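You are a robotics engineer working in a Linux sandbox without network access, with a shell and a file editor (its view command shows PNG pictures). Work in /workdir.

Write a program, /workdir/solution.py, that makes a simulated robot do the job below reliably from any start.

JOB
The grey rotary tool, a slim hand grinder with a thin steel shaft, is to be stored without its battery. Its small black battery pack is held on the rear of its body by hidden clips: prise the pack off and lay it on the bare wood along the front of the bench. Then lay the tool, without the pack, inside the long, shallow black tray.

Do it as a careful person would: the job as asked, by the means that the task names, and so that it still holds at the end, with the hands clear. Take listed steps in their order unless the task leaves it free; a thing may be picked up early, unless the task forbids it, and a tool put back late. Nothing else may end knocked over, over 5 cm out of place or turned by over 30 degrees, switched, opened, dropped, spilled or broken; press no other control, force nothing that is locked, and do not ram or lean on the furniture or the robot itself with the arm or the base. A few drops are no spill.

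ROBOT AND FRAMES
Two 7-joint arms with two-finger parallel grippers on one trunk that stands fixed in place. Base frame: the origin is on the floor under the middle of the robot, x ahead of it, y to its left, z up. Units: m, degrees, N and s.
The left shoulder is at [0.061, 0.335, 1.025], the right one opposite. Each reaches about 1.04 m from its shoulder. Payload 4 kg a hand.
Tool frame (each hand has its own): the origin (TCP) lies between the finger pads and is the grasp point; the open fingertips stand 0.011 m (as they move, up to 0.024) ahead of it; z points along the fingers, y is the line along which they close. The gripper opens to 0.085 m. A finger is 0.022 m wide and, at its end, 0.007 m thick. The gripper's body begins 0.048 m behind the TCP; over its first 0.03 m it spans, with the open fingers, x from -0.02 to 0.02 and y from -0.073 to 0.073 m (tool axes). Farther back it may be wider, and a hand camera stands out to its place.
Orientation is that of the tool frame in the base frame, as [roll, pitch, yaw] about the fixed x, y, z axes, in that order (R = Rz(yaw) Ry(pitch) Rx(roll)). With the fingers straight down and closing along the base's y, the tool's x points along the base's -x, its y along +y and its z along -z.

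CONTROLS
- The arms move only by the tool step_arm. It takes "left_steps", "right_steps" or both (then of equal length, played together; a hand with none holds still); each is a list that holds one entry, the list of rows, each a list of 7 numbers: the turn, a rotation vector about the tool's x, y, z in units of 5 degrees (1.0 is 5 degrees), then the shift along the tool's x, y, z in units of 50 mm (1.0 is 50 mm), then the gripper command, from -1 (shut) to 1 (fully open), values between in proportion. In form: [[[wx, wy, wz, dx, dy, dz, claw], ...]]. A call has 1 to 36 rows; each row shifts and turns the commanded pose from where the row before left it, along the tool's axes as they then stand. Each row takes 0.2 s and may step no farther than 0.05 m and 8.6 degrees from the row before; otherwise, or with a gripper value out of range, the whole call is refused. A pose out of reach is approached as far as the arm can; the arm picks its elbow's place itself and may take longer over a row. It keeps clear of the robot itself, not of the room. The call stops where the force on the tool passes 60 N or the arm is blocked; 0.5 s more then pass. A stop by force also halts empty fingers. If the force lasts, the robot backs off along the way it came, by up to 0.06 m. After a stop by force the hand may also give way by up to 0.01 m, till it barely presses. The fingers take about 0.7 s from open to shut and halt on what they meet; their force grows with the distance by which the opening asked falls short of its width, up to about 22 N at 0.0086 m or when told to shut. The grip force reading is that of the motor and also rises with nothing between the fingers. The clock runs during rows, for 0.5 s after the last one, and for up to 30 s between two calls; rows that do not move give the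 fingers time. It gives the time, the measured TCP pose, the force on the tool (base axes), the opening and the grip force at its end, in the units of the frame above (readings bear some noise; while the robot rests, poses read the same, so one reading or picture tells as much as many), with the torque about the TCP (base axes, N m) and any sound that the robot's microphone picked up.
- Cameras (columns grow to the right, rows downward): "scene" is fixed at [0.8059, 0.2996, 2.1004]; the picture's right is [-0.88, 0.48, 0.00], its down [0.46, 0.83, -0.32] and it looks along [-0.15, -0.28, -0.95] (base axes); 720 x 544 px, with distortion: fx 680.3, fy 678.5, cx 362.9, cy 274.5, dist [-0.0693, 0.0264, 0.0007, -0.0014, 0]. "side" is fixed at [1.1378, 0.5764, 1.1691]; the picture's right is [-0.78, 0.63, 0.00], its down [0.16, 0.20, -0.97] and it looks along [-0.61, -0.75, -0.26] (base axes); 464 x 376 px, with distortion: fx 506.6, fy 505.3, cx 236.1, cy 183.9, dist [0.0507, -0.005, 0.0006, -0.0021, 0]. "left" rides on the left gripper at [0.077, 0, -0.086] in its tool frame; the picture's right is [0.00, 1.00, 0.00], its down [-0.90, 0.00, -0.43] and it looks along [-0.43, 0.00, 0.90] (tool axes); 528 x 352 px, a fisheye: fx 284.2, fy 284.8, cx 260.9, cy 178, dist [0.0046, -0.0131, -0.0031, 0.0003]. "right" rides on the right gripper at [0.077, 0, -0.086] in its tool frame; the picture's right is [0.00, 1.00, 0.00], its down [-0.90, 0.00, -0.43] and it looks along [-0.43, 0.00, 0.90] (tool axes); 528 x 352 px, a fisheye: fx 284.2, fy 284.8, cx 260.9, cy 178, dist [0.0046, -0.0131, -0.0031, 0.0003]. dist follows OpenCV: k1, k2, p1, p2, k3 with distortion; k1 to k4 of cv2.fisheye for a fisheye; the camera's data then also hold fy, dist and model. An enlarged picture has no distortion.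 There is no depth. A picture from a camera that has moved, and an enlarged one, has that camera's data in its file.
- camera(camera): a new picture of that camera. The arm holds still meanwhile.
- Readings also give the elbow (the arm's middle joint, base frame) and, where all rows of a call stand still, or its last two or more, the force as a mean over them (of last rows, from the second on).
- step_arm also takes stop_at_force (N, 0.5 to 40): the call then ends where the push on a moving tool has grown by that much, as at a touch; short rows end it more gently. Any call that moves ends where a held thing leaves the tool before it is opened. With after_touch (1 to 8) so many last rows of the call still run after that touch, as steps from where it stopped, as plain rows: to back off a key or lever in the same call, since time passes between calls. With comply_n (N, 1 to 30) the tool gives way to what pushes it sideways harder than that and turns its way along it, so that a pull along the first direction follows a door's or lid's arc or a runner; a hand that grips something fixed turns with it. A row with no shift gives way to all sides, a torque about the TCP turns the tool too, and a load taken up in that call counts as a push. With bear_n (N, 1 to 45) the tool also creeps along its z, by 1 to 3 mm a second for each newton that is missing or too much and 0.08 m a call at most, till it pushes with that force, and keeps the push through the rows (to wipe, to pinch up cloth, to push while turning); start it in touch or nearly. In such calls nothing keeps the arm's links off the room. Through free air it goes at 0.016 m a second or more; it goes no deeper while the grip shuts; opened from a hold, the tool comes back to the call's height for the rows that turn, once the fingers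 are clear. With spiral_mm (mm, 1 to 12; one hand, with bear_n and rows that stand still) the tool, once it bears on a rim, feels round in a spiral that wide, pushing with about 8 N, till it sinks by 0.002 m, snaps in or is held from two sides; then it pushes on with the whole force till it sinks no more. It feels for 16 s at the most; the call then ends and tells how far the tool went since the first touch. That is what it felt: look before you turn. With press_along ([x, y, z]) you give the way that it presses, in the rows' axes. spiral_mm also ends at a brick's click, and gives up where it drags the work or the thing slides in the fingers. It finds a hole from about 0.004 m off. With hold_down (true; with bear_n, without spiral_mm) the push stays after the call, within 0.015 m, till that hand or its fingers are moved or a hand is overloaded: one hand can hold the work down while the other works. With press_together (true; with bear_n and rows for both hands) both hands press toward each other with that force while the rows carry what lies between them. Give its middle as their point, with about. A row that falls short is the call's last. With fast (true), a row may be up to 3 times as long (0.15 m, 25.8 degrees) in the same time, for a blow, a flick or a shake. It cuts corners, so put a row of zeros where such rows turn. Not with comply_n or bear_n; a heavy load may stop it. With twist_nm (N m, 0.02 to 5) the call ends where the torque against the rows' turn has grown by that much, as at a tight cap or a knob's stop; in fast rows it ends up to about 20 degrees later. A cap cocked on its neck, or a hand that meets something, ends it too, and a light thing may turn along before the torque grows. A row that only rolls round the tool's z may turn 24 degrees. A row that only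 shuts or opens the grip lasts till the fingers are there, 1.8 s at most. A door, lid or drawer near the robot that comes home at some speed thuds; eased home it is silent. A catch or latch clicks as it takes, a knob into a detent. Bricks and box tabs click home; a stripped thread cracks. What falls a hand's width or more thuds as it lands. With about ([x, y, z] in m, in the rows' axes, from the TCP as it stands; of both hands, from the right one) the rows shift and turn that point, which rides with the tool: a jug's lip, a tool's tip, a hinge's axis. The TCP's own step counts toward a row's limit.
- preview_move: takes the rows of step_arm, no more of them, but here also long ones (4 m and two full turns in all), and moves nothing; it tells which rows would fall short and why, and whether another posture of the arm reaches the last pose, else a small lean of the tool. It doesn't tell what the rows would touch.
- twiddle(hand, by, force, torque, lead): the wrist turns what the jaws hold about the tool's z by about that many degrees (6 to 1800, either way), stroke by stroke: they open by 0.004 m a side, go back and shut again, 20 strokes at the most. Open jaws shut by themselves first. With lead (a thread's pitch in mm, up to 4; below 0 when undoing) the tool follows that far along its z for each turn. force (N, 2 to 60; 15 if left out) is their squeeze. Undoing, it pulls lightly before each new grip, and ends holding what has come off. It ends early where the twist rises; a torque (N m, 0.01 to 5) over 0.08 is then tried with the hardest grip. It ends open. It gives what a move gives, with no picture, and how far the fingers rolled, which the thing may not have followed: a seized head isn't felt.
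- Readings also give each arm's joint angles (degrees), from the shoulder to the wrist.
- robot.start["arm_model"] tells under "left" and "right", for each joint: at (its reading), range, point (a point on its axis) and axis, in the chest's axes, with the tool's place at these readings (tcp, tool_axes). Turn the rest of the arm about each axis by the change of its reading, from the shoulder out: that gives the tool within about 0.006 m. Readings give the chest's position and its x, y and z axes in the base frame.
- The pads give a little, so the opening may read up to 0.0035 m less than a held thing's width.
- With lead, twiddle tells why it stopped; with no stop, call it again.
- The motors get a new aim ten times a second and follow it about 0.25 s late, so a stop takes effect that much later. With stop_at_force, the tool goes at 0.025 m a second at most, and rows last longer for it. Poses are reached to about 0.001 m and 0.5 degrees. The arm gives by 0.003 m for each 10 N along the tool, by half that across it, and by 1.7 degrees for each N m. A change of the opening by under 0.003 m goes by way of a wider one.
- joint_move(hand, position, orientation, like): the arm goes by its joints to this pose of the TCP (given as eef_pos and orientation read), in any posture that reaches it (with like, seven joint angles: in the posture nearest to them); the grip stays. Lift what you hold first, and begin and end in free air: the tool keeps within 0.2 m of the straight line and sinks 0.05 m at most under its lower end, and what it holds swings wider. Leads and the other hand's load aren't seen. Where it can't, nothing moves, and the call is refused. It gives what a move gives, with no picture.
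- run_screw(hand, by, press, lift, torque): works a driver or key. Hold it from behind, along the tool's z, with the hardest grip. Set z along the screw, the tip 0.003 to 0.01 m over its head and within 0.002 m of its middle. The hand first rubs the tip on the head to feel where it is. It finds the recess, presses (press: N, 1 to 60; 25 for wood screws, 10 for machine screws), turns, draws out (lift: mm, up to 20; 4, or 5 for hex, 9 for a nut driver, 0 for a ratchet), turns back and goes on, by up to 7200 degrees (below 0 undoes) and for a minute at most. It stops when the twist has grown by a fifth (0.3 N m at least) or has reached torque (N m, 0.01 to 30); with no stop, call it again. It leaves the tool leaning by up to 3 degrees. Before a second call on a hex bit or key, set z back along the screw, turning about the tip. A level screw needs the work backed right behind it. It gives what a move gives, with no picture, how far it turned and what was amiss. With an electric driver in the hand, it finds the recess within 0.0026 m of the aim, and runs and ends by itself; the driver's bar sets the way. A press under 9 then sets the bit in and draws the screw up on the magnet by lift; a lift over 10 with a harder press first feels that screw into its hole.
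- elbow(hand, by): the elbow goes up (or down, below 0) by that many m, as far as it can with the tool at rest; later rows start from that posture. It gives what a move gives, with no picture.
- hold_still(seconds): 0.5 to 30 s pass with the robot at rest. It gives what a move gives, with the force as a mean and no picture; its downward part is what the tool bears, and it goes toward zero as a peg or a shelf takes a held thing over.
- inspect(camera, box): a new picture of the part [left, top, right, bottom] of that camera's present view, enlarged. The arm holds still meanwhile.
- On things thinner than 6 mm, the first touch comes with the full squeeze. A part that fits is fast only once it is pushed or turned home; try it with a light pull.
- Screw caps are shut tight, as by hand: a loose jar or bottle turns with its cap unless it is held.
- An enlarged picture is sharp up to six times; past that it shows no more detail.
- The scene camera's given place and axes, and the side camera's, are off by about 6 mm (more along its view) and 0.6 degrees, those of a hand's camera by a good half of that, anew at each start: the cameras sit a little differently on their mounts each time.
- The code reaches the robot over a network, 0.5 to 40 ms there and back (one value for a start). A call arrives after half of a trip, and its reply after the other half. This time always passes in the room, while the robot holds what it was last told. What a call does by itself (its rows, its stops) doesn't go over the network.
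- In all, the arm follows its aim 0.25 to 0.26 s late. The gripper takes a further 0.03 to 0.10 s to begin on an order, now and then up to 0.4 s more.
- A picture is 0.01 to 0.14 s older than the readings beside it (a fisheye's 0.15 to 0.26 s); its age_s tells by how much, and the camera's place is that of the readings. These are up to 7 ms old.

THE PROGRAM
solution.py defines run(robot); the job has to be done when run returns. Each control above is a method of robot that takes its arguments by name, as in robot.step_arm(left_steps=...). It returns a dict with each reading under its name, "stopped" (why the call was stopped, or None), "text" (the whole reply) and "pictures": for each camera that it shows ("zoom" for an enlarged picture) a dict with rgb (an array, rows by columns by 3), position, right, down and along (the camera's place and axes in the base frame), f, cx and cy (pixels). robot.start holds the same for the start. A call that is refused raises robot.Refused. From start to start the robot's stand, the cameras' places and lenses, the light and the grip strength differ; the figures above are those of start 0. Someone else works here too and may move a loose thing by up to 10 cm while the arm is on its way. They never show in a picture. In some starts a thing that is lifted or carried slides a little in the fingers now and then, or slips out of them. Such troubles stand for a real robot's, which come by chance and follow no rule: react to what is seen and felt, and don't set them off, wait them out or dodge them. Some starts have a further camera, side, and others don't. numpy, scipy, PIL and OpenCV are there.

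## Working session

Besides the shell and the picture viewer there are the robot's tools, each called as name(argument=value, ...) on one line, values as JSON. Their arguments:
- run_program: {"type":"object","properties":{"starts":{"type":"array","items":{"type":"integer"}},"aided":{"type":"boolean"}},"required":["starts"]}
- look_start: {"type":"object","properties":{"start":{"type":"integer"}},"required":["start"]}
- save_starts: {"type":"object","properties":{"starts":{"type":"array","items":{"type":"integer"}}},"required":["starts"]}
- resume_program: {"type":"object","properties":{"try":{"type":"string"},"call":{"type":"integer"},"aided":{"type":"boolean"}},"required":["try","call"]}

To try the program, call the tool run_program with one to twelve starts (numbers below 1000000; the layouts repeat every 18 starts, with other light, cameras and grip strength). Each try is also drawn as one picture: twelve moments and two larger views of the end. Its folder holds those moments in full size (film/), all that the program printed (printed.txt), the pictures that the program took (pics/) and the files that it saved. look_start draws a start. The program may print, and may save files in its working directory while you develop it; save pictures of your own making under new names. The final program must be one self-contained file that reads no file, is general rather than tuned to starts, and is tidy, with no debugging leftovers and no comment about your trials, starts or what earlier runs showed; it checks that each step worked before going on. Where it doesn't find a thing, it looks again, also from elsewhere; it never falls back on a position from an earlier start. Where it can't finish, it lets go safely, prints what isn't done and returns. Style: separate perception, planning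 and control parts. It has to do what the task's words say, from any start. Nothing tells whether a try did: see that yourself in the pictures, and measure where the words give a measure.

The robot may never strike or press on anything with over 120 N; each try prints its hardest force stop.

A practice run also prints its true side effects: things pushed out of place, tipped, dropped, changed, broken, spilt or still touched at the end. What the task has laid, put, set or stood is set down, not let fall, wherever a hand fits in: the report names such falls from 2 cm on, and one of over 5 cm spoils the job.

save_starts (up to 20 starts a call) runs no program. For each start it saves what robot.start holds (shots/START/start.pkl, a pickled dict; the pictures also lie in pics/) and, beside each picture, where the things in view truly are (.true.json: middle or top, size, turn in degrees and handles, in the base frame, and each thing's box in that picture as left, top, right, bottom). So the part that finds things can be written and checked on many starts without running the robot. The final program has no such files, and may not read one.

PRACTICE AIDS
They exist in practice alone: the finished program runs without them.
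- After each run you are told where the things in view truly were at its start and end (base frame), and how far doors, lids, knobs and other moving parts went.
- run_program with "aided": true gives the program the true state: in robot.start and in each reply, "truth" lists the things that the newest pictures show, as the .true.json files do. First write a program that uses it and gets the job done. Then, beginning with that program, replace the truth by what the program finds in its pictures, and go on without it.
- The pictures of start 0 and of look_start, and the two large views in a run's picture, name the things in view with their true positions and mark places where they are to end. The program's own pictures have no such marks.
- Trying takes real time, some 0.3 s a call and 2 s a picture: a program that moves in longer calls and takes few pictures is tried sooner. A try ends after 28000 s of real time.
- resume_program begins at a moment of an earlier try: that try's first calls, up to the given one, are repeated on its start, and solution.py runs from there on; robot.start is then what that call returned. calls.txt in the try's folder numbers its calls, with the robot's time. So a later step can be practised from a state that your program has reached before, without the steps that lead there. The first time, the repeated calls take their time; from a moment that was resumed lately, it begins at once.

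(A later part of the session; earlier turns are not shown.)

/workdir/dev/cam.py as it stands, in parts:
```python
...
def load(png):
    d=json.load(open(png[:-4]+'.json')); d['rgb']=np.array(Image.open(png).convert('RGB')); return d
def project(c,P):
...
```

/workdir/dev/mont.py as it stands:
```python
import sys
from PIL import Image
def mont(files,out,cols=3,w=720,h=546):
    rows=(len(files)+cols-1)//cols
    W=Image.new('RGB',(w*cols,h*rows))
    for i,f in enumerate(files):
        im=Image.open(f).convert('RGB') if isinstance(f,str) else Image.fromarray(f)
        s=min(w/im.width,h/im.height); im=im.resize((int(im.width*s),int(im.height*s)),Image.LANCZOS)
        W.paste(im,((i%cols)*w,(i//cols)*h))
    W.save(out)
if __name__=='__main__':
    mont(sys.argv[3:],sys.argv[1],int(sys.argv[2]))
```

View /workdir/start0/pics/000_scene.png

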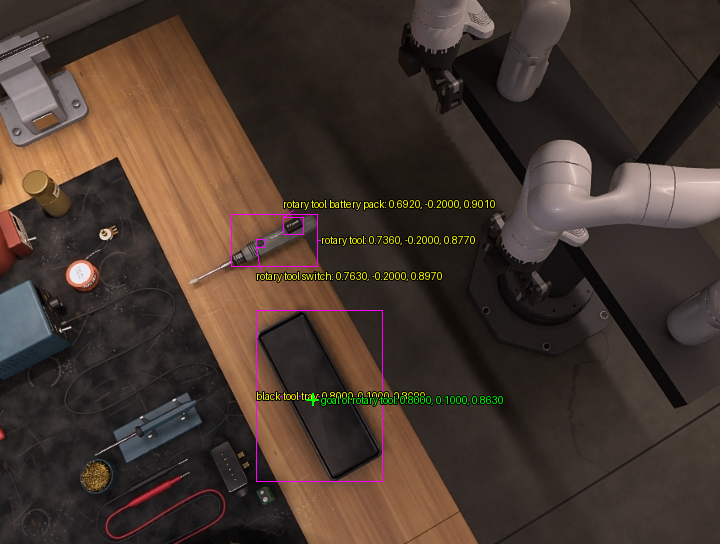

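```bash
cd /workdir && cat > dev/show.py <<'E'
import sys,pickle; sys.path.insert(0,'/workdir/dev')
from mont import mont
import glob
def logs():
    out={}
    for f in sorted(glob.glob('/workdir/runs/0*/log.pkl')):
        out[f.split('/')[-2]]=pickle.load(open(f,'rb'))
    return out
E
python -c "
import sys,pickle; sys.path.insert(0,'dev')
from show import *
ims=[pickle.load(open(f'shots/{i}/start.pkl','rb'))['pictures']['scene']['rgb'] for i in range(18)]
mont(ims,'/tmp/a.png',6,340,257)
L=logs()
print(L.keys())
l=L['010_start2']
mont([e['pic']['rgb'] for e in l if e['cam']=='right'],'/tmp/b.png',4,500,333)
print([(e['tag'],e['cam']) for e in l])
print({k:(v if k!='rgb' else v.shape) for k,v in l[1]['pic'].items()})
print(l[1]['truth'][:6])
s=pickle.load(open('shots/0/start.pkl','rb')); print(s.keys()); print(s['arm_model'])
"
```

```text
dict_keys(['008_start0', '008_start1', '009_start0', '009_start1', '010_start10', '010_start11', '010_start2', '010_start3', '010_start4', '010_start5', '010_start6', '010_start7', '010_start8', '010_start9'])
[('start', 'scene'), ('survey', 'right'), ('prehold', 'right'), ('hold open', 'right'), ('held', 'right'), ('prepack', 'right'), ('pack open', 'right'), ('pack lifted', 'right'), ('pack over', 'right'), ('pack laid', 'right'), ('before pick', 'scene'), ('prepick', 'right'), ('pick open', 'right'), ('lifted', 'right'), ('hover', 'right'), ('hover', 'scene'), ('down', 'right'), ('released', 'right'), ('end', 'scene')]
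{'position': array([ 0.7311, -0.1505,  1.1281]), 'right': array([ 0.004 , -1.    , -0.0022]), 'down': array([-0.9985, -0.0042,  0.0545]), 'along': array([-0.0545,  0.002 , -0.9985]), 'f': 284.2, 'cx': 260.9, 'cy': 178.0, 'fy': 284.8, 'dist': array([ 0.0046, -0.0131, -0.0031,  0.0003]), 'model': 'fisheye', 'age_s': 0.234, 'rgb': (352, 528, 3)}
[{'name': 'rotary tool', 'centre': [0.686, -0.15, 0.877], 'size': [0.178, 0.034, 0.034], 'yaw': 180.0, 'tilt': 0, 'foot_top_z': [0.86, 0.894]}, {'name': 'bench front strip', 'top': [0.755, 0.45, 0.86], 'size': [2.3, 0.24], 'yaw': -90.0}, {'name': 'black tool tray', 'top': [0.75, 0.15, 0.863], 'size': [0.28, 0.084], 'yaw': -90.0}, {'name': 'rotary tool switch', 'centre': [0.713, -0.15, 0.897], 'handles': [[0.713, -0.15, 0.897]], 'moves': 'slides', 'axis': [-1.0, 0.0, 0.0], 'now': 0.0, 'shut_open': [0.0, 0.012]}, {'name': 'rotary tool battery pack', 'centre': [0.642, -0.15, 0.901], 'size': [0.032, 0.02, 0.014], 'yaw': 180.0, 'tilt': 0, 'foot_top_z': [0.894, 0.908]}, {'name': 'rotary tool spindle', 'centre': [0.815, -0.15, 0.877], 'moves': 'turns', 'axis': [-1.0, 0.0, 0.0], 'pivot': [0.775, -0.15, 0.877], 'now': 0.0, 'shut_open': [0.0, 360.0]}]
dict_keys(['stopped', 'text', 'time', 'left_eef_pos', 'left_orientation', 'left_wrist_force', 'left_ft_torque', 'left_grip_width', 'left_grasp_force', 'left_joint angles', 'left_elbow', 'right_eef_pos', 'right_orientation', 'right_wrist_force', 'right_ft_torque', 'right_grip_width', 'right_grasp_force', 'right_joint angles', 'right_elbow', 'chest position', 'chest axes', 'pictures', 'arm_model'])
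{'left': {'at': [11.9, 20.74, -26.59, 77.41, 9.17, 83.96, 142.05], 'range': [[-175.0, 175.0], [-126.0, 126.0], [-175.0, 175.0], [2.0, 145.0], [-175.0, 175.0], [-117.0, 117.0], [-175.0, 175.0]], 'point': [[0.06, 0.33, -0.1284], [0.0611, 0.3353, 0.0], [0.1353, 0.3261, 0.1968], [0.2044, 0.3057, 0.3945], [0.364, 0.1732, 0.3736], [0.447, 0.1083, 0.3625], [0.4469, 0.1081, 0.195]], 'axis': [[0.0, 0.0, -1.0], [0.2062, 0.9785, 0.0], [0.3465, -0.073, 0.9352], [0.5941, 0.7887, -0.1585], [0.7841, -0.6117, -0.1051], [0.6151, 0.7884, 0.0], [0.0, 0.0, -1.0]], 'slides': [False, False, False, False, False, False, False], 'tcp': [0.4469, 0.1081, 0.053], 'tool_axes': [[-1.0, 0.0001, 0.0], [0.0001, 1.0, 0.0], [0.0, 0.0, -1.0]]}, 'right': {'at': [-31.75, 16.68, -68.23, 80.69, 15.48, 92.84, 145.16], 'range': [[-175.0, 175.0], [-126.0, 126.0], [-175.0, 175.0], [2.0, 145.0], [-175.0, 175.0], [-117.0, 117.0], [-175.0, 175.0]], 'point': [[0.06, -0.33, -0.1284], [0.0572, -0.3346, 0.0], [0.1052, -0.3718, 0.2015], [0.153, -0.3986, 0.4047], [0.3203, -0.2747, 0.4168], [0.407, -0.2142, 0.4221], [0.407, -0.214, 0.2547]], 'axis': [[0.0, 0.0, 1.0], [0.5263, 0.8503, 0.0], [-0.2441, 0.1511, -0.9579], [-0.5612, 0.7836, 0.2666], [-0.8199, -0.5703, -0.0498], [-0.571, 0.821, -0.0001], [-0.0002, -0.0001, 1.0]], 'slides': [False, False, False, False, False, False, False], 'tcp': [0.407, -0.214, 0.1126], 'tool_axes': [[-1.0, 0.0003, -0.0002], [0.0003, 1.0, 0.0001], [0.0002, 0.0001, -1.0]]}}
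```

View /tmp/a.png

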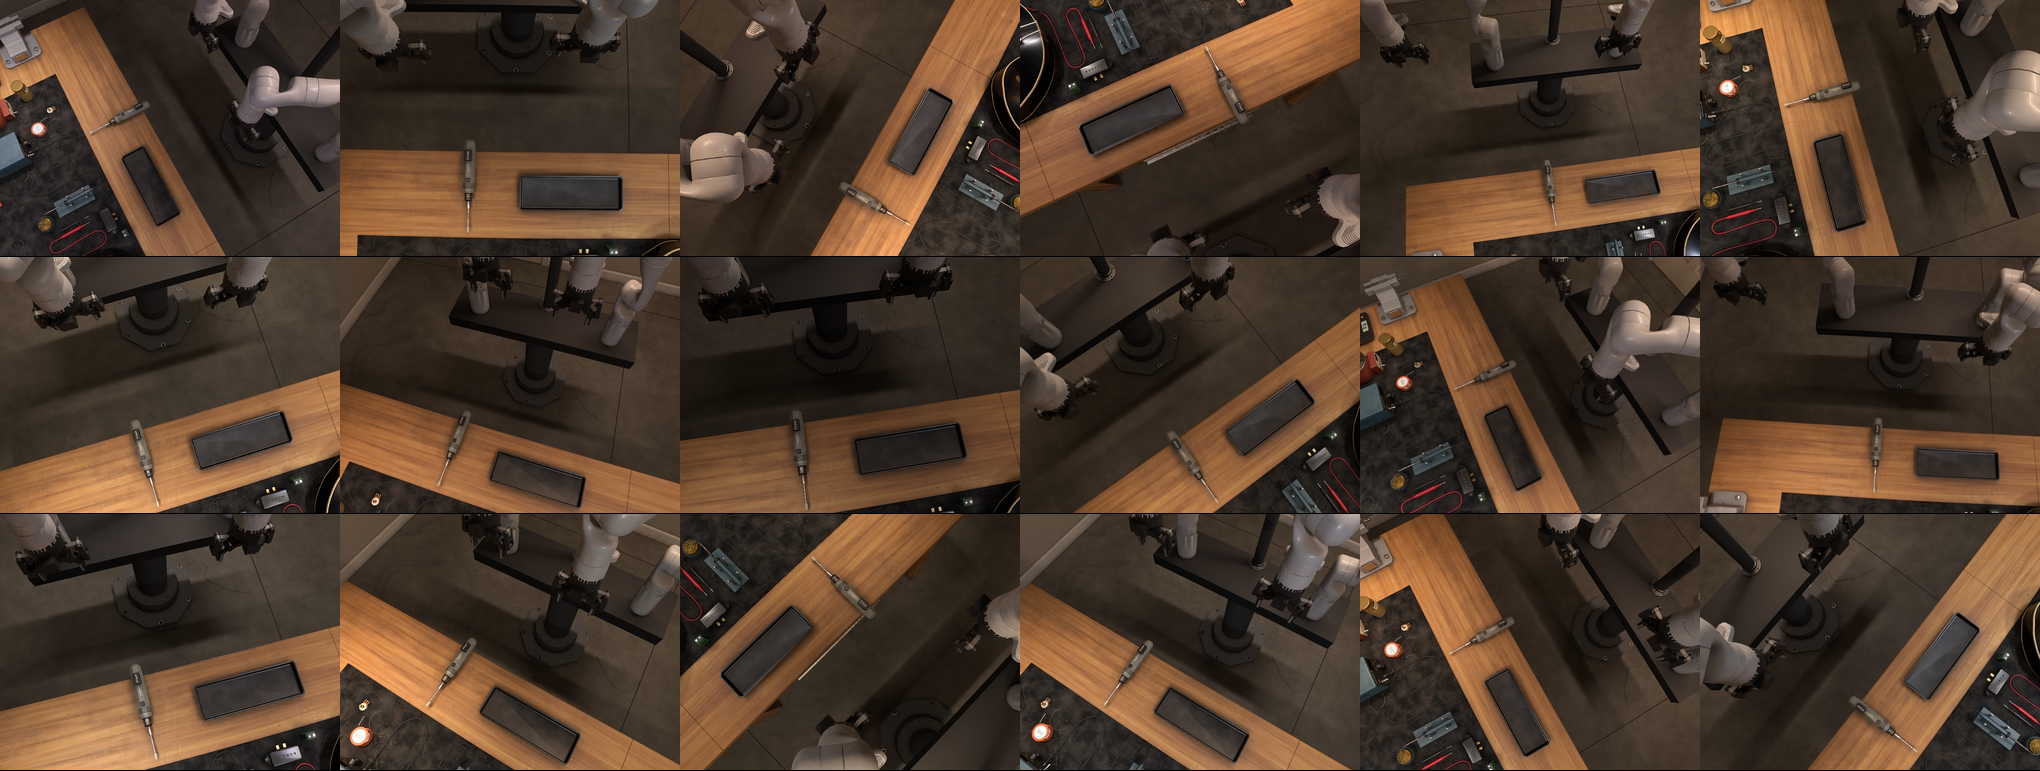

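View /tmp/b.png

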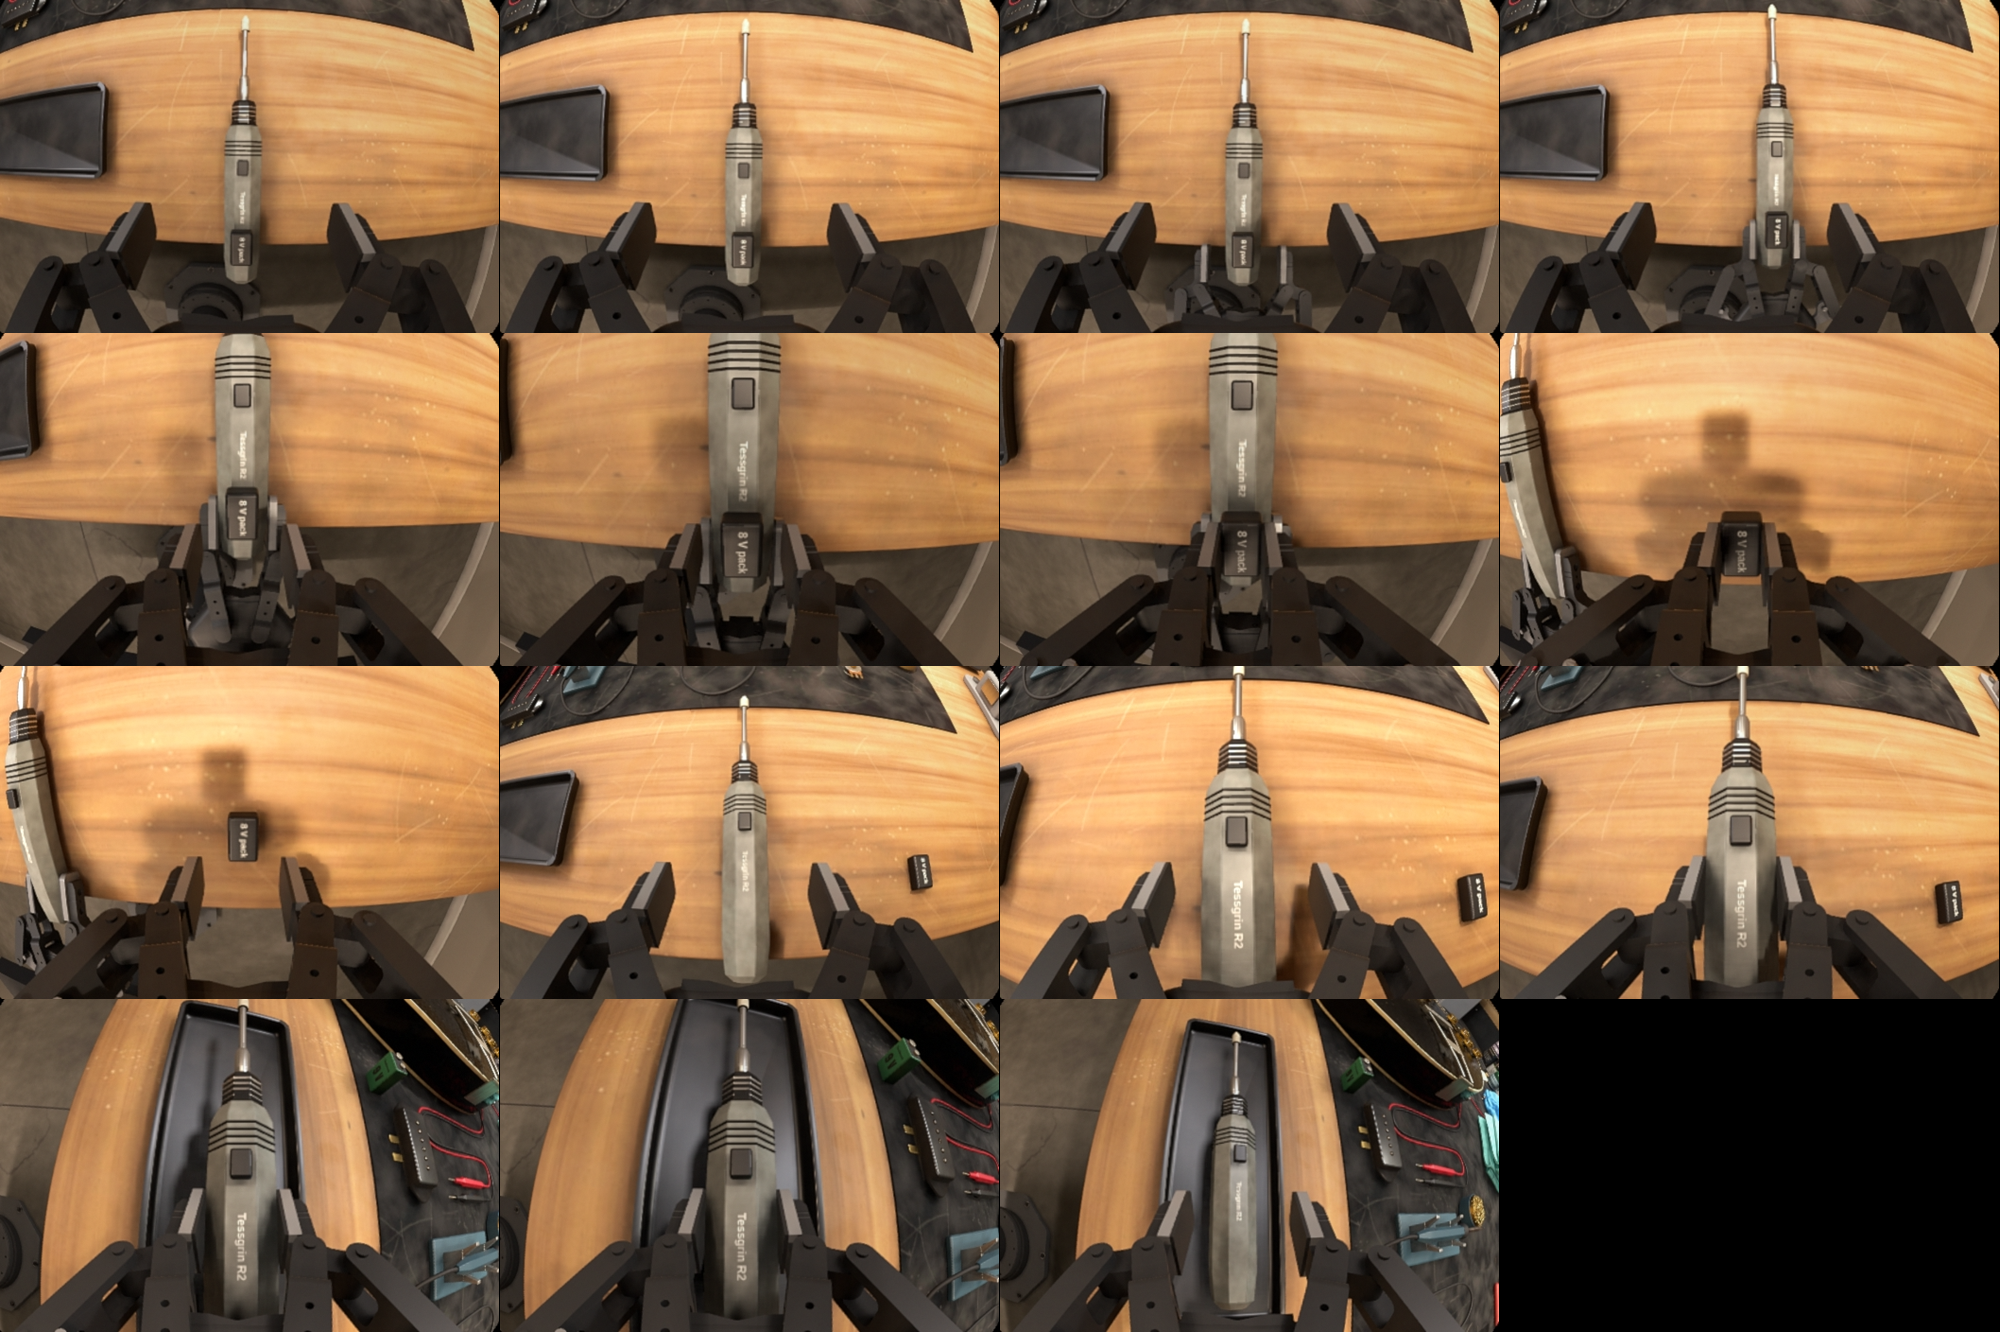

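```bash
cd /workdir && cat > dev/col.py <<'E'
import sys,pickle; sys.path.insert(0,'/workdir/dev')
from show import *; from cam import project
import numpy as np, cv2
L=logs()
def th(e,n):
    for t in e['truth']:
        if t['name']==n and 'size' in t: return t
for k,l in L.items():
    if not k.startswith(('009','010')): continue
    for e in l:
        if e['tag'] not in ('start','survey','released'): continue
        t=th(e,'rotary tool'); tr=th(e,'black tool tray')
        if not t or not tr: continue
        rgb=cv2.GaussianBlur(e['pic']['rgb'].astype(np.float32),(0,0),0.7)
        d=rgb[...,0]-rgb[...,2]
        thr,_=cv2.threshold(np.clip(d,0,255).astype(np.uint8),0,255,cv2.THRESH_OTSU)
        li=np.log(rgb.mean(2)+10); ch=np.log((rgb[...,0]+15)/(rgb[...,2]+15))
        m=d>thr; l0=np.median(li[m]); c0=np.median(ch[m])
        def st(P):
            uv=project(e['pic'],P).round().astype(int); ok=(uv[:,0]>=0)&(uv[:,1]>=0)&(uv[:,0]<li.shape[1])&(uv[:,1]<li.shape[0]); uv=uv[ok]
            if len(uv)==0: return '     -     '
            return '%5.2f %5.2f'%(np.median(li[uv[:,1],uv[:,0]])-l0,np.median(ch[uv[:,1],uv[:,0]])/c0)
        h=np.radians(t['yaw']-180); u=np.array([np.cos(h),np.sin(h),0]); v=np.array([-u[1],u[0],0]); c=np.array(t['centre']); up=np.array([0,0,1.])
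        s=np.linspace(-0.02,0.015,9)[:,None]
        T=np.array(tr['centre'])
        print(k[4:].ljust(8),e['tag'][:6].ljust(6),'wood %3.0f %4.2f p5 %4.2f'%(np.exp(l0),c0,np.percentile(ch[m],5)/c0),'|L',st(c+s*u+0.011*v+0.012*up),'|R',st(c+s*u-0.011*v+0.012*up),'|pk',st(c+(s*0.6-0.043)*u+0.007*v+0.031*up),'|tray',st(T+np.array([0.03,0,-0.005])+np.linspace(-.13,.13,27)[:,None]*[0,1,0]),'|floor',st(np.array([c[0]-0.11,0,0.86])+np.linspace(-.4,.2,27)[:,None]*[0,1,0]))
E
python dev/col.py
```

```text
Traceback (most recent call last):
  File "/workdir/dev/col.py", line 25, in <module>
    T=np.array(tr['centre'])
               ~~^^^^^^^^^^
KeyError: 'centre'
```

```bash
cd /workdir && python -c "
import sys; sys.path.insert(0,'dev')
from show import *
l=logs()['010_start2']
print(l[0]['truth'][:8])
print([t for t in l[-2]['truth'] if 'tray' in t['name'] or 'tool' in t['name']])
import json; print(json.load(open('shots/0/pics/'+sorted(__import__('os').listdir('shots/0/pics'))[2]))if 0 else __import__('os').listdir('shots/0/pics'))
"; sed -i "s/T=np.array(tr\['centre'\])/T=np.array(tr.get('centre',tr.get('top')))/" dev/col.py; python dev/col.py
```

```text
[{'name': 'rotary tool', 'centre': [0.686, -0.15, 0.877], 'size': [0.178, 0.034, 0.034], 'yaw': 180.0, 'tilt': 0, 'foot_top_z': [0.86, 0.894]}, {'name': 'bench front strip', 'top': [0.755, 0.45, 0.86], 'size': [2.3, 0.24], 'yaw': -90.0}, {'name': 'black tool tray', 'top': [0.75, 0.15, 0.863], 'size': [0.28, 0.084], 'yaw': -90.0}, {'name': 'rotary tool battery pack', 'centre': [0.642, -0.15, 0.901], 'size': [0.032, 0.02, 0.014], 'yaw': 180.0, 'tilt': 0, 'foot_top_z': [0.894, 0.908]}, {'name': 'rotary tool switch', 'centre': [0.713, -0.15, 0.897], 'handles': [[0.713, -0.15, 0.897]], 'moves': 'slides', 'axis': [-1.0, 0.0,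 0.0], 'now': 0.0, 'shut_open': [0.0, 0.012]}, {'name': 'rotary tool spindle', 'centre': [0.815, -0.15, 0.877], 'moves': 'turns', 'axis': [-1.0, 0.0, 0.0], 'pivot': [0.775, -0.15, 0.877], 'now': 0.0, 'shut_open': [0.0, 360.0]}]
[{'name': 'rotary tool', 'centre': [0.756, 0.105, 0.881], 'size': [0.178, 0.034, 0.034], 'yaw': -90.0, 'tilt': 0, 'foot_top_z': [0.864, 0.898]}, {'name': 'black tool tray', 'top': [0.75, 0.15, 0.863], 'size': [0.28, 0.084], 'yaw': -90.0}, {'name': 'rotary tool switch', 'centre': [0.756, 0.132, 0.901], 'handles': [[0.756, 0.132, 0.901]], 'moves': 'slides', 'axis': [0.01, -1.0, 0.0], 'now': 0.0, 'shut_open': [0.0, 0.012]}, {'name': 'black tool tray', 'centre': [0.75, 0.15, 0.869], 'size': [0.3, 0.1, 0.018], 'yaw': -90.0, 'tilt': 0, 'foot_top_z': [0.86, 0.878]}, {'name': 'rotary tool spindle', 'centre': [0.755, 0.234, 0.881], 'moves': 'turns', 'axis': [0.01, -1.0, 0.0], 'pivot': [0.755, 0.194, 0.881], 'now': -0.0, 'shut_open': [0.0, 360.0]}, {'name': 'top tool chest drawer', 'centre': [0.861, -0.07, 0.651], 'handles': [[0.688, -0.07, 0.672]], 'moves': 'slides', 'axis': [-1.0, 0.0, 0.0], 'now': 0.0, 'shut_open': [0.0, 0.375]}, {'name': 'rotary tool battery pack', 'centre': [0.695, -0.341, 0.867], 'size': [0.032, 0.02, 0.014], 'yaw': -179.0, 'tilt': 0, 'foot_top_z': [0.86, 0.874]}, {'name': 'second tool chest drawer', 'centre': [0.861, -0.07, 0.586], 'handles': [[0.688, -0.07, 0.607]], 'moves': 'slides', 'axis': [-1.0, 0.0, 0.0], 'now': 0.0, 'shut_open': [0.0, 0.375]}]
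['000_scene.png', '000_left.json', '000_left.png', '000_side.true.json', '000_scene.json', '000_scene.true.json', '000_right.true.json', '000_right.png', '000_left.true.json', '000_side.json', '000_right.json', '000_side.png']
start0   start  wood 112 0.68 p5 0.88 |L -0.17  0.22 |R  0.04  0.20 |pk -1.05  0.32 |tray -0.76  0.19 |floor -0.86  0.33
start0   survey wood 138 0.70 p5 0.89 |L -0.20  0.28 |R -0.41  0.37 |pk -0.60  0.30 |tray -0.96  0.14 |floor -1.16  0.38
start0   releas wood 120 0.70 p5 0.79 |L -0.15  0.31 |R -0.16  0.17 |pk -0.13  0.21 |tray -0.21  0.15 |floor -0.03  1.02
start1   start  wood 112 0.74 p5 0.79 |L -0.18  0.27 |R -0.45  0.44 |pk -0.88  0.31 |tray -0.65  0.11 |floor -0.79  0.38
start1   survey wood 140 0.77 p5 0.80 |L -0.04  0.32 |R -0.59  0.88 |pk  0.01  0.30 |tray -0.82  0.14 |floor -1.23  0.33
start1   releas wood 143 0.71 p5 0.77 |L -0.04  0.28 |R -0.31 -0.00 |pk -0.13  0.24 |tray -0.55  0.07 |floor -0.04  1.03
start10  start  wood 101 0.80 p5 0.83 |L -0.55  0.49 |R -0.10  0.31 |pk -0.23  0.28 |tray -0.79  0.29 |floor -0.83  0.43
start10  survey wood 134 0.78 p5 0.86 |L -0.08  0.34 |R -0.37  0.43 |pk -0.46  0.35 |tray -0.87  0.19 |floor -1.07  0.44
start10  releas wood 121 0.76 p5 0.78 |L -0.20  0.39 |R -0.09  0.23 |pk -0.12  0.28 |tray -0.14  0.21 |floor -0.04  1.02
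start11  start  wood 112 0.78 p5 0.86 |L -0.16  0.34 |R -0.43  0.44 |pk -0.77  0.35 |tray -0.70  0.27 |floor -0.78  0.42
start11  survey wood 124 0.80 p5 0.78 |L  0.00  0.75 |R -0.13  0.32 |pk -0.01  0.75 |tray      -      |floor -0.64  0.30
start2   start  wood 127 0.79 p5 0.86 |L  0.03  0.38 |R -0.17  0.93 |pk -0.95  0.49 |tray -0.64  0.19 |floor -0.97  0.47
start2   survey wood 162 0.69 p5 0.80 |L -0.12  0.31 |R -0.40  0.52 |pk -0.52  0.36 |tray -0.96  0.15 |floor -1.27  0.34
start2   releas wood 145 0.70 p5 0.77 |L -0.24  0.36 |R -0.12  0.14 |pk -0.08  0.23 |tray -0.42  0.10 |floor -0.07  1.03
start3   start  wood 113 0.78 p5 0.84 |L -0.16  0.33 |R  0.07  0.35 |pk -1.11  0.46 |tray -0.60  0.12 |floor -0.82  0.41
start3   survey wood 137 0.85 p5 0.90 |L -0.18  0.40 |R -0.45  0.48 |pk -0.60  0.44 |tray -1.01  0.26 |floor -1.25  0.47
start3   releas wood 116 0.82 p5 0.81 |L -0.22  0.44 |R -0.15  0.29 |pk -0.16  0.34 |tray -0.46  0.23 |floor -0.08  1.03
start4   start  wood 117 0.76 p5 0.85 |L -0.05  0.31 |R -0.52  0.52 |pk -0.43  0.31 |tray -0.54  0.28 |floor -0.75  0.40
start4   survey wood 115 0.86 p5 0.77 |L  0.04  0.45 |R -0.35  0.40 |pk -0.18  0.47 |tray      -      |floor  0.04  0.22
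start4   releas wood 119 0.85 p5 0.78 |L  0.04  0.44 |R -0.30  0.41 |pk -0.18  0.58 |tray      -      |floor -0.88  1.06
start5   start  wood 121 0.80 p5 0.85 |L -0.31  0.36 |R  0.13  0.32 |pk -0.50  0.32 |tray -0.80  0.26 |floor -0.92  0.44
start5   survey wood 138 0.80 p5 0.89 |L -0.18  0.36 |R -0.39  0.44 |pk -0.58  0.38 |tray -0.98  0.21 |floor -1.23  0.42
start5   releas wood 136 0.79 p5 0.85 |L      -      |R      -      |pk      -      |tray -0.79  0.20 |floor -0.76  0.45
start6   start  wood 135 0.72 p5 0.87 |L  0.17  0.29 |R -0.31  0.87 |pk -0.53  0.32 |tray -0.67  0.15 |floor -0.73  0.38
start6   survey wood 168 0.84 p5 0.90 |L -0.13  0.41 |R -0.43  0.48 |pk -0.57  0.43 |tray -1.03  0.27 |floor -1.23  0.50
start6   releas wood 150 0.80 p5 0.86 |L      -      |R      -      |pk      -      |tray -0.65  0.23 |floor -0.81  0.52
start7   start  wood 115 0.80 p5 0.87 |L -0.44  0.51 |R  0.02  0.32 |pk -0.31  0.28 |tray -0.44  0.36 |floor -0.88  0.44
start7   survey wood 140 0.76 p5 0.82 |L -0.05  0.29 |R -0.46  0.44 |pk -0.69  0.38 |tray -0.82  0.12 |floor -1.08  0.39
start7   releas wood 140 0.70 p5 0.77 |L -0.26  0.38 |R -0.11  0.12 |pk -0.07  0.23 |tray -0.29  0.08 |floor -0.04  1.05
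start8   start  wood  86 0.70 p5 0.89 |L -0.22  0.41 |R  0.07  0.27 |pk -0.33  0.27 |tray -0.64  0.24 |floor -0.78  0.39
start8   survey wood 149 0.71 p5 0.90 |L -0.16  0.29 |R -0.39  0.35 |pk -0.49  0.28 |tray -1.02  0.18 |floor -1.19  0.42
start8   releas wood 104 0.69 p5 0.84 |L      -      |R      -      |pk      -      |tray -0.64  0.15 |floor -0.12  1.04
start9   start  wood 108 0.78 p5 0.86 |L -0.15  0.36 |R -0.39  0.45 |pk -0.67  0.37 |tray -0.66  0.20 |floor -0.70  0.43
start9   survey wood 129 0.80 p5 0.88 |L -0.18  0.34 |R -0.44  0.43 |pk -0.49  0.35 |tray -0.95  0.18 |floor -1.35  0.34
start9   releas wood 115 0.77 p5 0.84 |L      -      |R      -      |pk      -      |tray -0.74  0.17 |floor -0.71  0.45
```

```bash
cd /workdir && mkdir -p src && cat > src/p1.py <<'E'
import numpy as np
import cv2
from scipy.optimize import minimize
from scipy.spatial.transform import Rotation

UP = np.array([0.0, 0.0, 1.0])


def unit(v):
    v = np.asarray(v, float)
    return v / (np.linalg.norm(v, axis=-1, keepdims=True) + 1e-12)


def turn(axis, degrees):
    return Rotation.from_euler(axis, degrees, degrees=True).as_matrix()


def wrap(degrees, period=360.0):
    return (degrees + period / 2) % period - period / 2


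class Pose:
    def __init__(self, place, axes=np.eye(3)):
        self.place = np.array(place, float)
        self.axes = np.array(axes, float)

    @classmethod
    def lying(cls, place, heading, rise=0.0):
        return cls(place, turn('z', heading) @ turn('y', -rise))

    @property
    def heading(self):
        return np.degrees(np.arctan2(self.axes[1, 0], self.axes[0, 0]))

    @property
    def rise(self):
        return np.degrees(np.arcsin(np.clip(self.axes[2, 0], -1, 1)))

    def apply(self, points):
        return np.asarray(points, float) @ self.axes.T + self.place

    def inverse(self):
        return Pose(-self.place @ self.axes, self.axes.T)

    def __matmul__(self, other):
        return Pose(self.apply(other.place), self.axes @ other.axes)

    def moved(self, shift):
        return Pose(self.place + shift, self.axes)


def box(xs, ys, zs):
    return np.array([(x, y, z) for x in xs for y in ys for z in zs], float) / 1000


def lathe(profile):
    a = np.radians(22.5 + 45 * np.arange(8))
    return np.array([(x - 85, r * np.cos(t) / 0.924, r * np.sin(t) / 0.924) for x, r in profile for t in a]) / 1000


def slab(length, width, corner, zs):
    a = np.radians([0, 30, 60, 90])
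    return np.array([(sx * (length / 2 - corner + corner * np.cos(t)), sy * (width / 2 - corner + corner * np.sin(t)), z)
                     for sx in (-1, 1) for sy in (-1, 1) for t in a for z in zs]) / 1000


class View:
    def __init__(self, picture, offset=np.zeros(3)):
        self.eye = np.asarray(picture['position'], float) + offset
        self.axes = np.array([picture['right'], picture['down'], picture['along']], float)
        self.focal = np.array([picture['f'], picture.get('fy', picture['f'])])
        self.centre = np.array([picture['cx'], picture['cy']])
        self.dist = picture.get('dist')
        self.fisheye = picture.get('model') == 'fisheye'
        rgb = cv2.GaussianBlur(np.asarray(picture['rgb'], np.float32), (0, 0), 0.6)
        redness = np.clip(rgb[..., 0] - rgb[..., 2], 0, 255).astype(np.uint8)
        wood = redness >= cv2.threshold(redness, 0, 255, cv2.THRESH_OTSU)[0]
        warmth = np.log((rgb[..., 0] + 15) / (rgb[..., 2] + 15))
        light = np.log(rgb.mean(axis=2) + 10)
        warmth /= max(np.median(warmth[wood]), 0.3)
        self.features = np.dstack([np.clip((warmth - 0.42) / 0.45, 0, 1), light - np.median(light[wood])]).astype(np.float32)
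        self.clear = np.ones(light.shape, np.uint8)

    def project(self, points):
        x, y, z = np.moveaxis((np.asarray(points, float) - self.eye) @ self.axes.T, -1, 0)
        k = self.dist
        if self.fisheye:
            r = np.hypot(x, y) + 1e-12
            t = np.arctan2(r, z)
            scale = t * np.polyval([k[3], k[2], k[1], k[0], 1], np.minimum(t * t, 2.0)) / r
            a, b = x * scale, y * scale
        else:
            a, b = x / np.maximum(z, 1e-3), y / np.maximum(z, 1e-3)
            if k is not None:
                r2 = np.minimum(a * a + b * b, 1.5)
                scale = np.polyval([k[4], k[1], k[0], 1], r2)
                a, b = (a * scale + 2 * k[2] * a * b + k[3] * (r2 + 2 * a * a),
                        b * scale + 2 * k[3] * a * b + k[2] * (r2 + 2 * b * b))
        return (np.stack([a, b], axis=-1) * self.focal + self.centre).astype(np.float32)

    def sample(self, image, points, border=cv2.BORDER_REPLICATE):
        pixels = self.project(points)
        grid = pixels if pixels.ndim == 3 else pixels[None]
        values = cv2.remap(image, grid, None, cv2.INTER_LINEAR, borderMode=border)
        return values if pixels.ndim == 3 else values[0]

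    def sees(self, points):
        return self.sample(self.clear, points, cv2.BORDER_CONSTANT) > 0

    def pixel_size(self, point):
        return np.linalg.norm(point - self.eye) / self.focal[0]

    def hide(self, solid):
        pairs = (solid[:, None] + solid[None]).reshape(-1, 3) / 2
        hull = cv2.convexHull(np.round(self.project(pairs)).astype(np.int32))
        cv2.fillConvexPoly(self.clear, hull, 0)


def silhouette(vertices, eye, spacing):
    rays = vertices - eye
    flat = rays[:, :2] * (rays[:, 2].mean() / rays[:, 2:])
    order = cv2.convexHull(flat.astype(np.float32), returnPoints=False)[:, 0]
    order = np.append(order, order[0])
    arc = np.append(0, np.cumsum(np.linalg.norm(np.diff(flat[order], axis=0), axis=1)))
    at = np.arange(spacing / 2, arc[-1], spacing)
    k = np.searchsorted(arc, at) - 1
    side = vertices[order[k + 1]] - vertices[order[k]]
    points = vertices[order[k]] + side * ((at - arc[k]) / (arc[k + 1] - arc[k]))[:, None]
    normals = unit(np.cross(side, points - eye))
    return points, normals * np.sign(np.sum(normals * (points - vertices.mean(axis=0)), axis=1))[:, None]


class Shape:
    def __init__(self, parts, bands=(), spacing=0.003):
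        self.parts, self.bands, self.spacing = parts, bands, spacing

    def edges(self, eye, reach):
        inner, outer, tones = [], [], []
        for vertices, tone in self.parts:
            points, normals = silhouette(vertices, eye, self.spacing)
            half = np.ptp(vertices, axis=0)[:2].min() / 2
            inner.append(points - normals * min(reach, half))
            outer.append(points + normals * reach)
            tones.append(np.full(len(points), tone))
        if reach < 0.002:
            for x, r in self.bands:
                for dx in (-0.002, 0.002):
                    on = np.array([(x, y, z) for y, z in ((0, r), (0.6 * r, 0.8 * r), (-0.6 * r, 0.8 * r), (0.3 * r, r), (-0.3 * r, r))])
                    inner.append(on)
                    outer.append(on + (dx, 0, 0))
                    tones.append(np.full(len(on), -1))
        return np.vstack(inner), np.vstack(outer), np.concatenate(tones)


BRIGHT, DARK, PLAIN = 1, -1, 0
TOOL_PARTS = [(lathe([(0, 10), (5.5, 15.5), (28, 17), (142, 17), (154.5, 12)]), BRIGHT),
              (lathe([(154.5, 11), (173, 11), (178, 7.5)]), DARK),
              (lathe([(178, 4.3), (198, 4.3), (203, 2.5)]), BRIGHT),
              (lathe([(203, 1.7), (251, 1.7)]), BRIGHT),
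              (lathe([(251, 4), (262, 4), (268.5, 0.5)]), BRIGHT)]
RINGS = [((x - 85) / 1000, 0.017) for x in (127.5, 131.5, 135.5, 139.5)]
TOOL = Shape(TOOL_PARTS, RINGS)
TRAY = Shape([(slab(300, 101, 8, (2, 18)), PLAIN)], spacing=0.004)
PACK_SIZES = [(32, 20, 14), (32, 14, 20), (20, 14, 32)]
PACKS = [Shape([(slab(l, w, 2, (-h / 2, h / 2)), PLAIN)], spacing=0.0015) for l, w, h in PACK_SIZES]
PACK_SEAT = Pose((-0.040, 0, 0.024))


def contrast(view, shape, pose, reach):
    """Returns a function that rates how well the shape's edges show at a pose near this one, and the share in view."""
    pixel = view.pixel_size(pose.place)
    reach = max(reach, 1.3 * pixel)
    image = cv2.GaussianBlur(view.features, (0, 0), 0.45 * reach / pixel) if reach > 2 * pixel else view.features
    inner, outer, tones = shape.edges(pose.inverse().apply(view.eye), reach)
    seen = view.sees(pose.apply(inner)) & view.sees(pose.apply(outer))
    if seen.sum() < 12:
        return (lambda at: 0.0), 0.0
    points, tones = np.stack([inner[seen], outer[seen]]), tones[seen]

    def rate(at):
        inside, outside = view.sample(image, at.apply(points))
        wood, light = (outside - inside).T
        return float(np.mean(np.tanh(1.3 * np.maximum(wood, -tones * light / 0.7))))
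    return rate, seen.mean()


def fit(view, shape, pose, reaches=(0.008, 0.004, 0.002, 0.001), depth=False, rise=False):
    span = np.ptp(np.vstack([v for v, _ in shape.parts])[:, 0]) / 2
    free = [0, 1, 2] + [3] * depth + [4] * rise
    for reach in reaches:
        rate, share = contrast(view, shape, pose, reach)
        ray = (view.eye - pose.place) / span
        start = pose

        def posed(values):
            step = np.zeros(5)
            step[free] = values
            level = Pose.lying(start.place, start.heading)
            return Pose.lying(level.apply((step[0], step[1], 0)) + ray * step[3], start.heading + np.degrees(step[2] / span), start.rise + np.degrees(3 * step[4] / span))
        simplex = np.vstack([np.zeros(len(free)), reach * np.eye(len(free))])
        best = minimize(lambda v: -rate(posed(v)), simplex[0], method='Nelder-Mead', options=dict(initial_simplex=simplex, xatol=reach / 12, fatol=1))
        pose = posed(best.x)
    return pose, -best.fun, share
E
cat > dev/data.py <<'E'
import sys,pickle,glob; sys.path[:0]=['/workdir/dev','/workdir/src']
import numpy as np
from show import logs
from scipy.spatial.transform import Rotation as Rot
def th(e,n):
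    c=[t for t in e['truth'] if t['name']==n and 'size' in t]
    c.sort(key=lambda t:'centre' not in t)
    return c[0] if c else None
def truth(e,M):
    o={}
    t=th(e,'rotary tool')
    if t:
        p=M.Pose.lying(t['centre'],t['yaw']-180); o['tool']=p.moved(-0.004*p.axes[:,0]); o['tool_tilt']=t['tilt']
    t=th(e,'black tool tray')
    if t:
        c=np.array(t.get('centre',t.get('top'))); c[2]=0.86; o['tray']=M.Pose.lying(c,t['yaw']+180)
    t=th(e,'rotary tool battery pack')
    if t: o['pack']=M.Pose.lying(t['centre'],t['yaw']-180); o['pack_tilt']=t['tilt']
    return o
def hand(e,M,h='right'):
    r=e['read']; return M.Pose(r[h+'_eef_pos'],Rot.from_euler('xyz',r[h+'_orientation'],degrees=True).as_matrix()), r[h+'_grip_width']
def good():
    return {k[4:]:v for k,v in logs().items() if k.startswith(('009','010')) and not k.endswith(('start4','start11'))}
E
cat > dev/t1.py <<'E'
from data import *
import p1 as M, time
np.set_printoptions(precision=1,suppress=True,floatmode='fixed',sign=' ')
rng=np.random.default_rng(0)
for k,l in good().items():
    out=k.ljust(8)
    for e in l:
        if e['tag'] not in ('start','survey','prepick'): continue
        T=truth(e,M); v=M.View(e['pic'])
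        name,shape=('tray',M.TRAY) if e['tag']=='start' else ('tool',M.TOOL)
        if name not in T: continue
        g=M.Pose.lying(T[name].place+np.r_[rng.uniform(-.008,.008,2),0],T[name].heading+rng.uniform(-4,4))
        t=time.time(); p,s,sh=M.fit(v,shape,g,depth=True); t=time.time()-t
        out+='| %s %s h%4.1f s%.2f '%(e['tag'][:4],(p.place-T[name].place)*1000,M.wrap(p.heading-T[name].heading),s)
    print(out,'%.2fs'%t)
E
cd dev && python t1.py
```

```text
start0  | star [-11.7   0.2  31.0] h 0.3 s0.74 | surv [-0.5  0.8  2.0] h-0.8 s0.72 | prep [  8.3  -0.5 -11.6] h 0.7 s0.54 | prep [-2.1 -1.7 -1.7] h 0.2 s0.70  0.16s
start1  | star [-5.3 -6.7 18.1] h-0.0 s0.67 | surv [ 4.2  6.8 -4.3] h-0.5 s0.70 | prep [ 1.7  4.3 -3.8] h 0.1 s0.66  0.17s
start10 | star [-10.4  -9.1  16.1] h 0.1 s0.73 | surv [-1.7 -0.1  1.9] h 0.7 s0.72 | prep [-1.5 -1.4  1.3] h 0.8 s0.65  0.13s
start2  | star [-5.8 14.0 15.3] h 0.1 s0.77 | surv [ 5.9  4.3 -3.2] h-0.7 s0.69 | prep [ 5.9  1.8 -2.6] h 0.3 s0.66  0.12s
start3  | star [ 1.9 -5.9 12.4] h-0.4 s0.75 | surv [ 0.5  2.7  0.9] h 0.0 s0.70 | prep [ 8.0  6.2 -9.0] h-0.5 s0.49 | prep [ 1.2  4.1 -0.7] h-0.1 s0.65  0.12s
start5  | star [ 3.2 -8.6 10.8] h 0.4 s0.74 | surv [ 1.6  0.7  6.3] h-0.5 s0.75 | prep [-1.9  0.4  3.9] h-0.3 s0.68  0.16s
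start6  | star [ 1.2  5.1  5.8] h 0.4 s0.73 | surv [ 1.7  3.3  3.4] h-0.1 s0.71 | prep [-0.8  3.1  2.0] h 0.9 s0.64  0.15s
start7  | star [ 2.2 -8.6 20.9] h-0.1 s0.74 | surv [-0.4  3.7  1.4] h 0.4 s0.71 | prep [-9.3 25.2 -0.5] h-7.1 s0.58 | prep [-2.7  1.7 -2.2] h 0.5 s0.70  0.21s
start8  | star [-0.9 -9.2 17.7] h-0.1 s0.69 | surv [ 2.9 -0.6  6.9] h-1.0 s0.75 | prep [ 1.6  1.0  6.4] h-0.3 s0.61  0.15s
start9  | star [ 4.8 -5.9  9.7] h 0.5 s0.71 | surv [ 6.7  0.3  3.1] h-0.2 s0.72 | prep [ 5.4 -0.2  4.0] h 0.3 s0.65  0.21s
```

```bash
cd /workdir/dev && cat > t2.py <<'E'
from data import *
import p1 as M, cv2
from mont import mont
ims=[]
G=good()
for k in ('start2','start8','start5'):
    e=[e for e in G[k] if e['tag']=='survey'][0]
    v=M.View(e['pic']); H,w=hand(e,M)
    im=cv2.resize(e['pic']['rgb'],None,fx=6,fy=6,interpolation=cv2.INTER_CUBIC)
    for s in (-1,1):
        b=M.box((-11,11),(s*w*500,s*(w*500+7)),(11,-26.5))
        for p in v.project(H.apply(b)): cv2.circle(im,tuple(((p+0.5)*6-0.5).round().astype(int)),3,(0,255,0),-1)
    ims.append(np.hstack([im[195*6:300*6,90*6:190*6],im[195*6:300*6,335*6:435*6]]))
mont(ims,'/tmp/a.png',2,900,473)
E
python t2.py
```

```text
(no output)
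```

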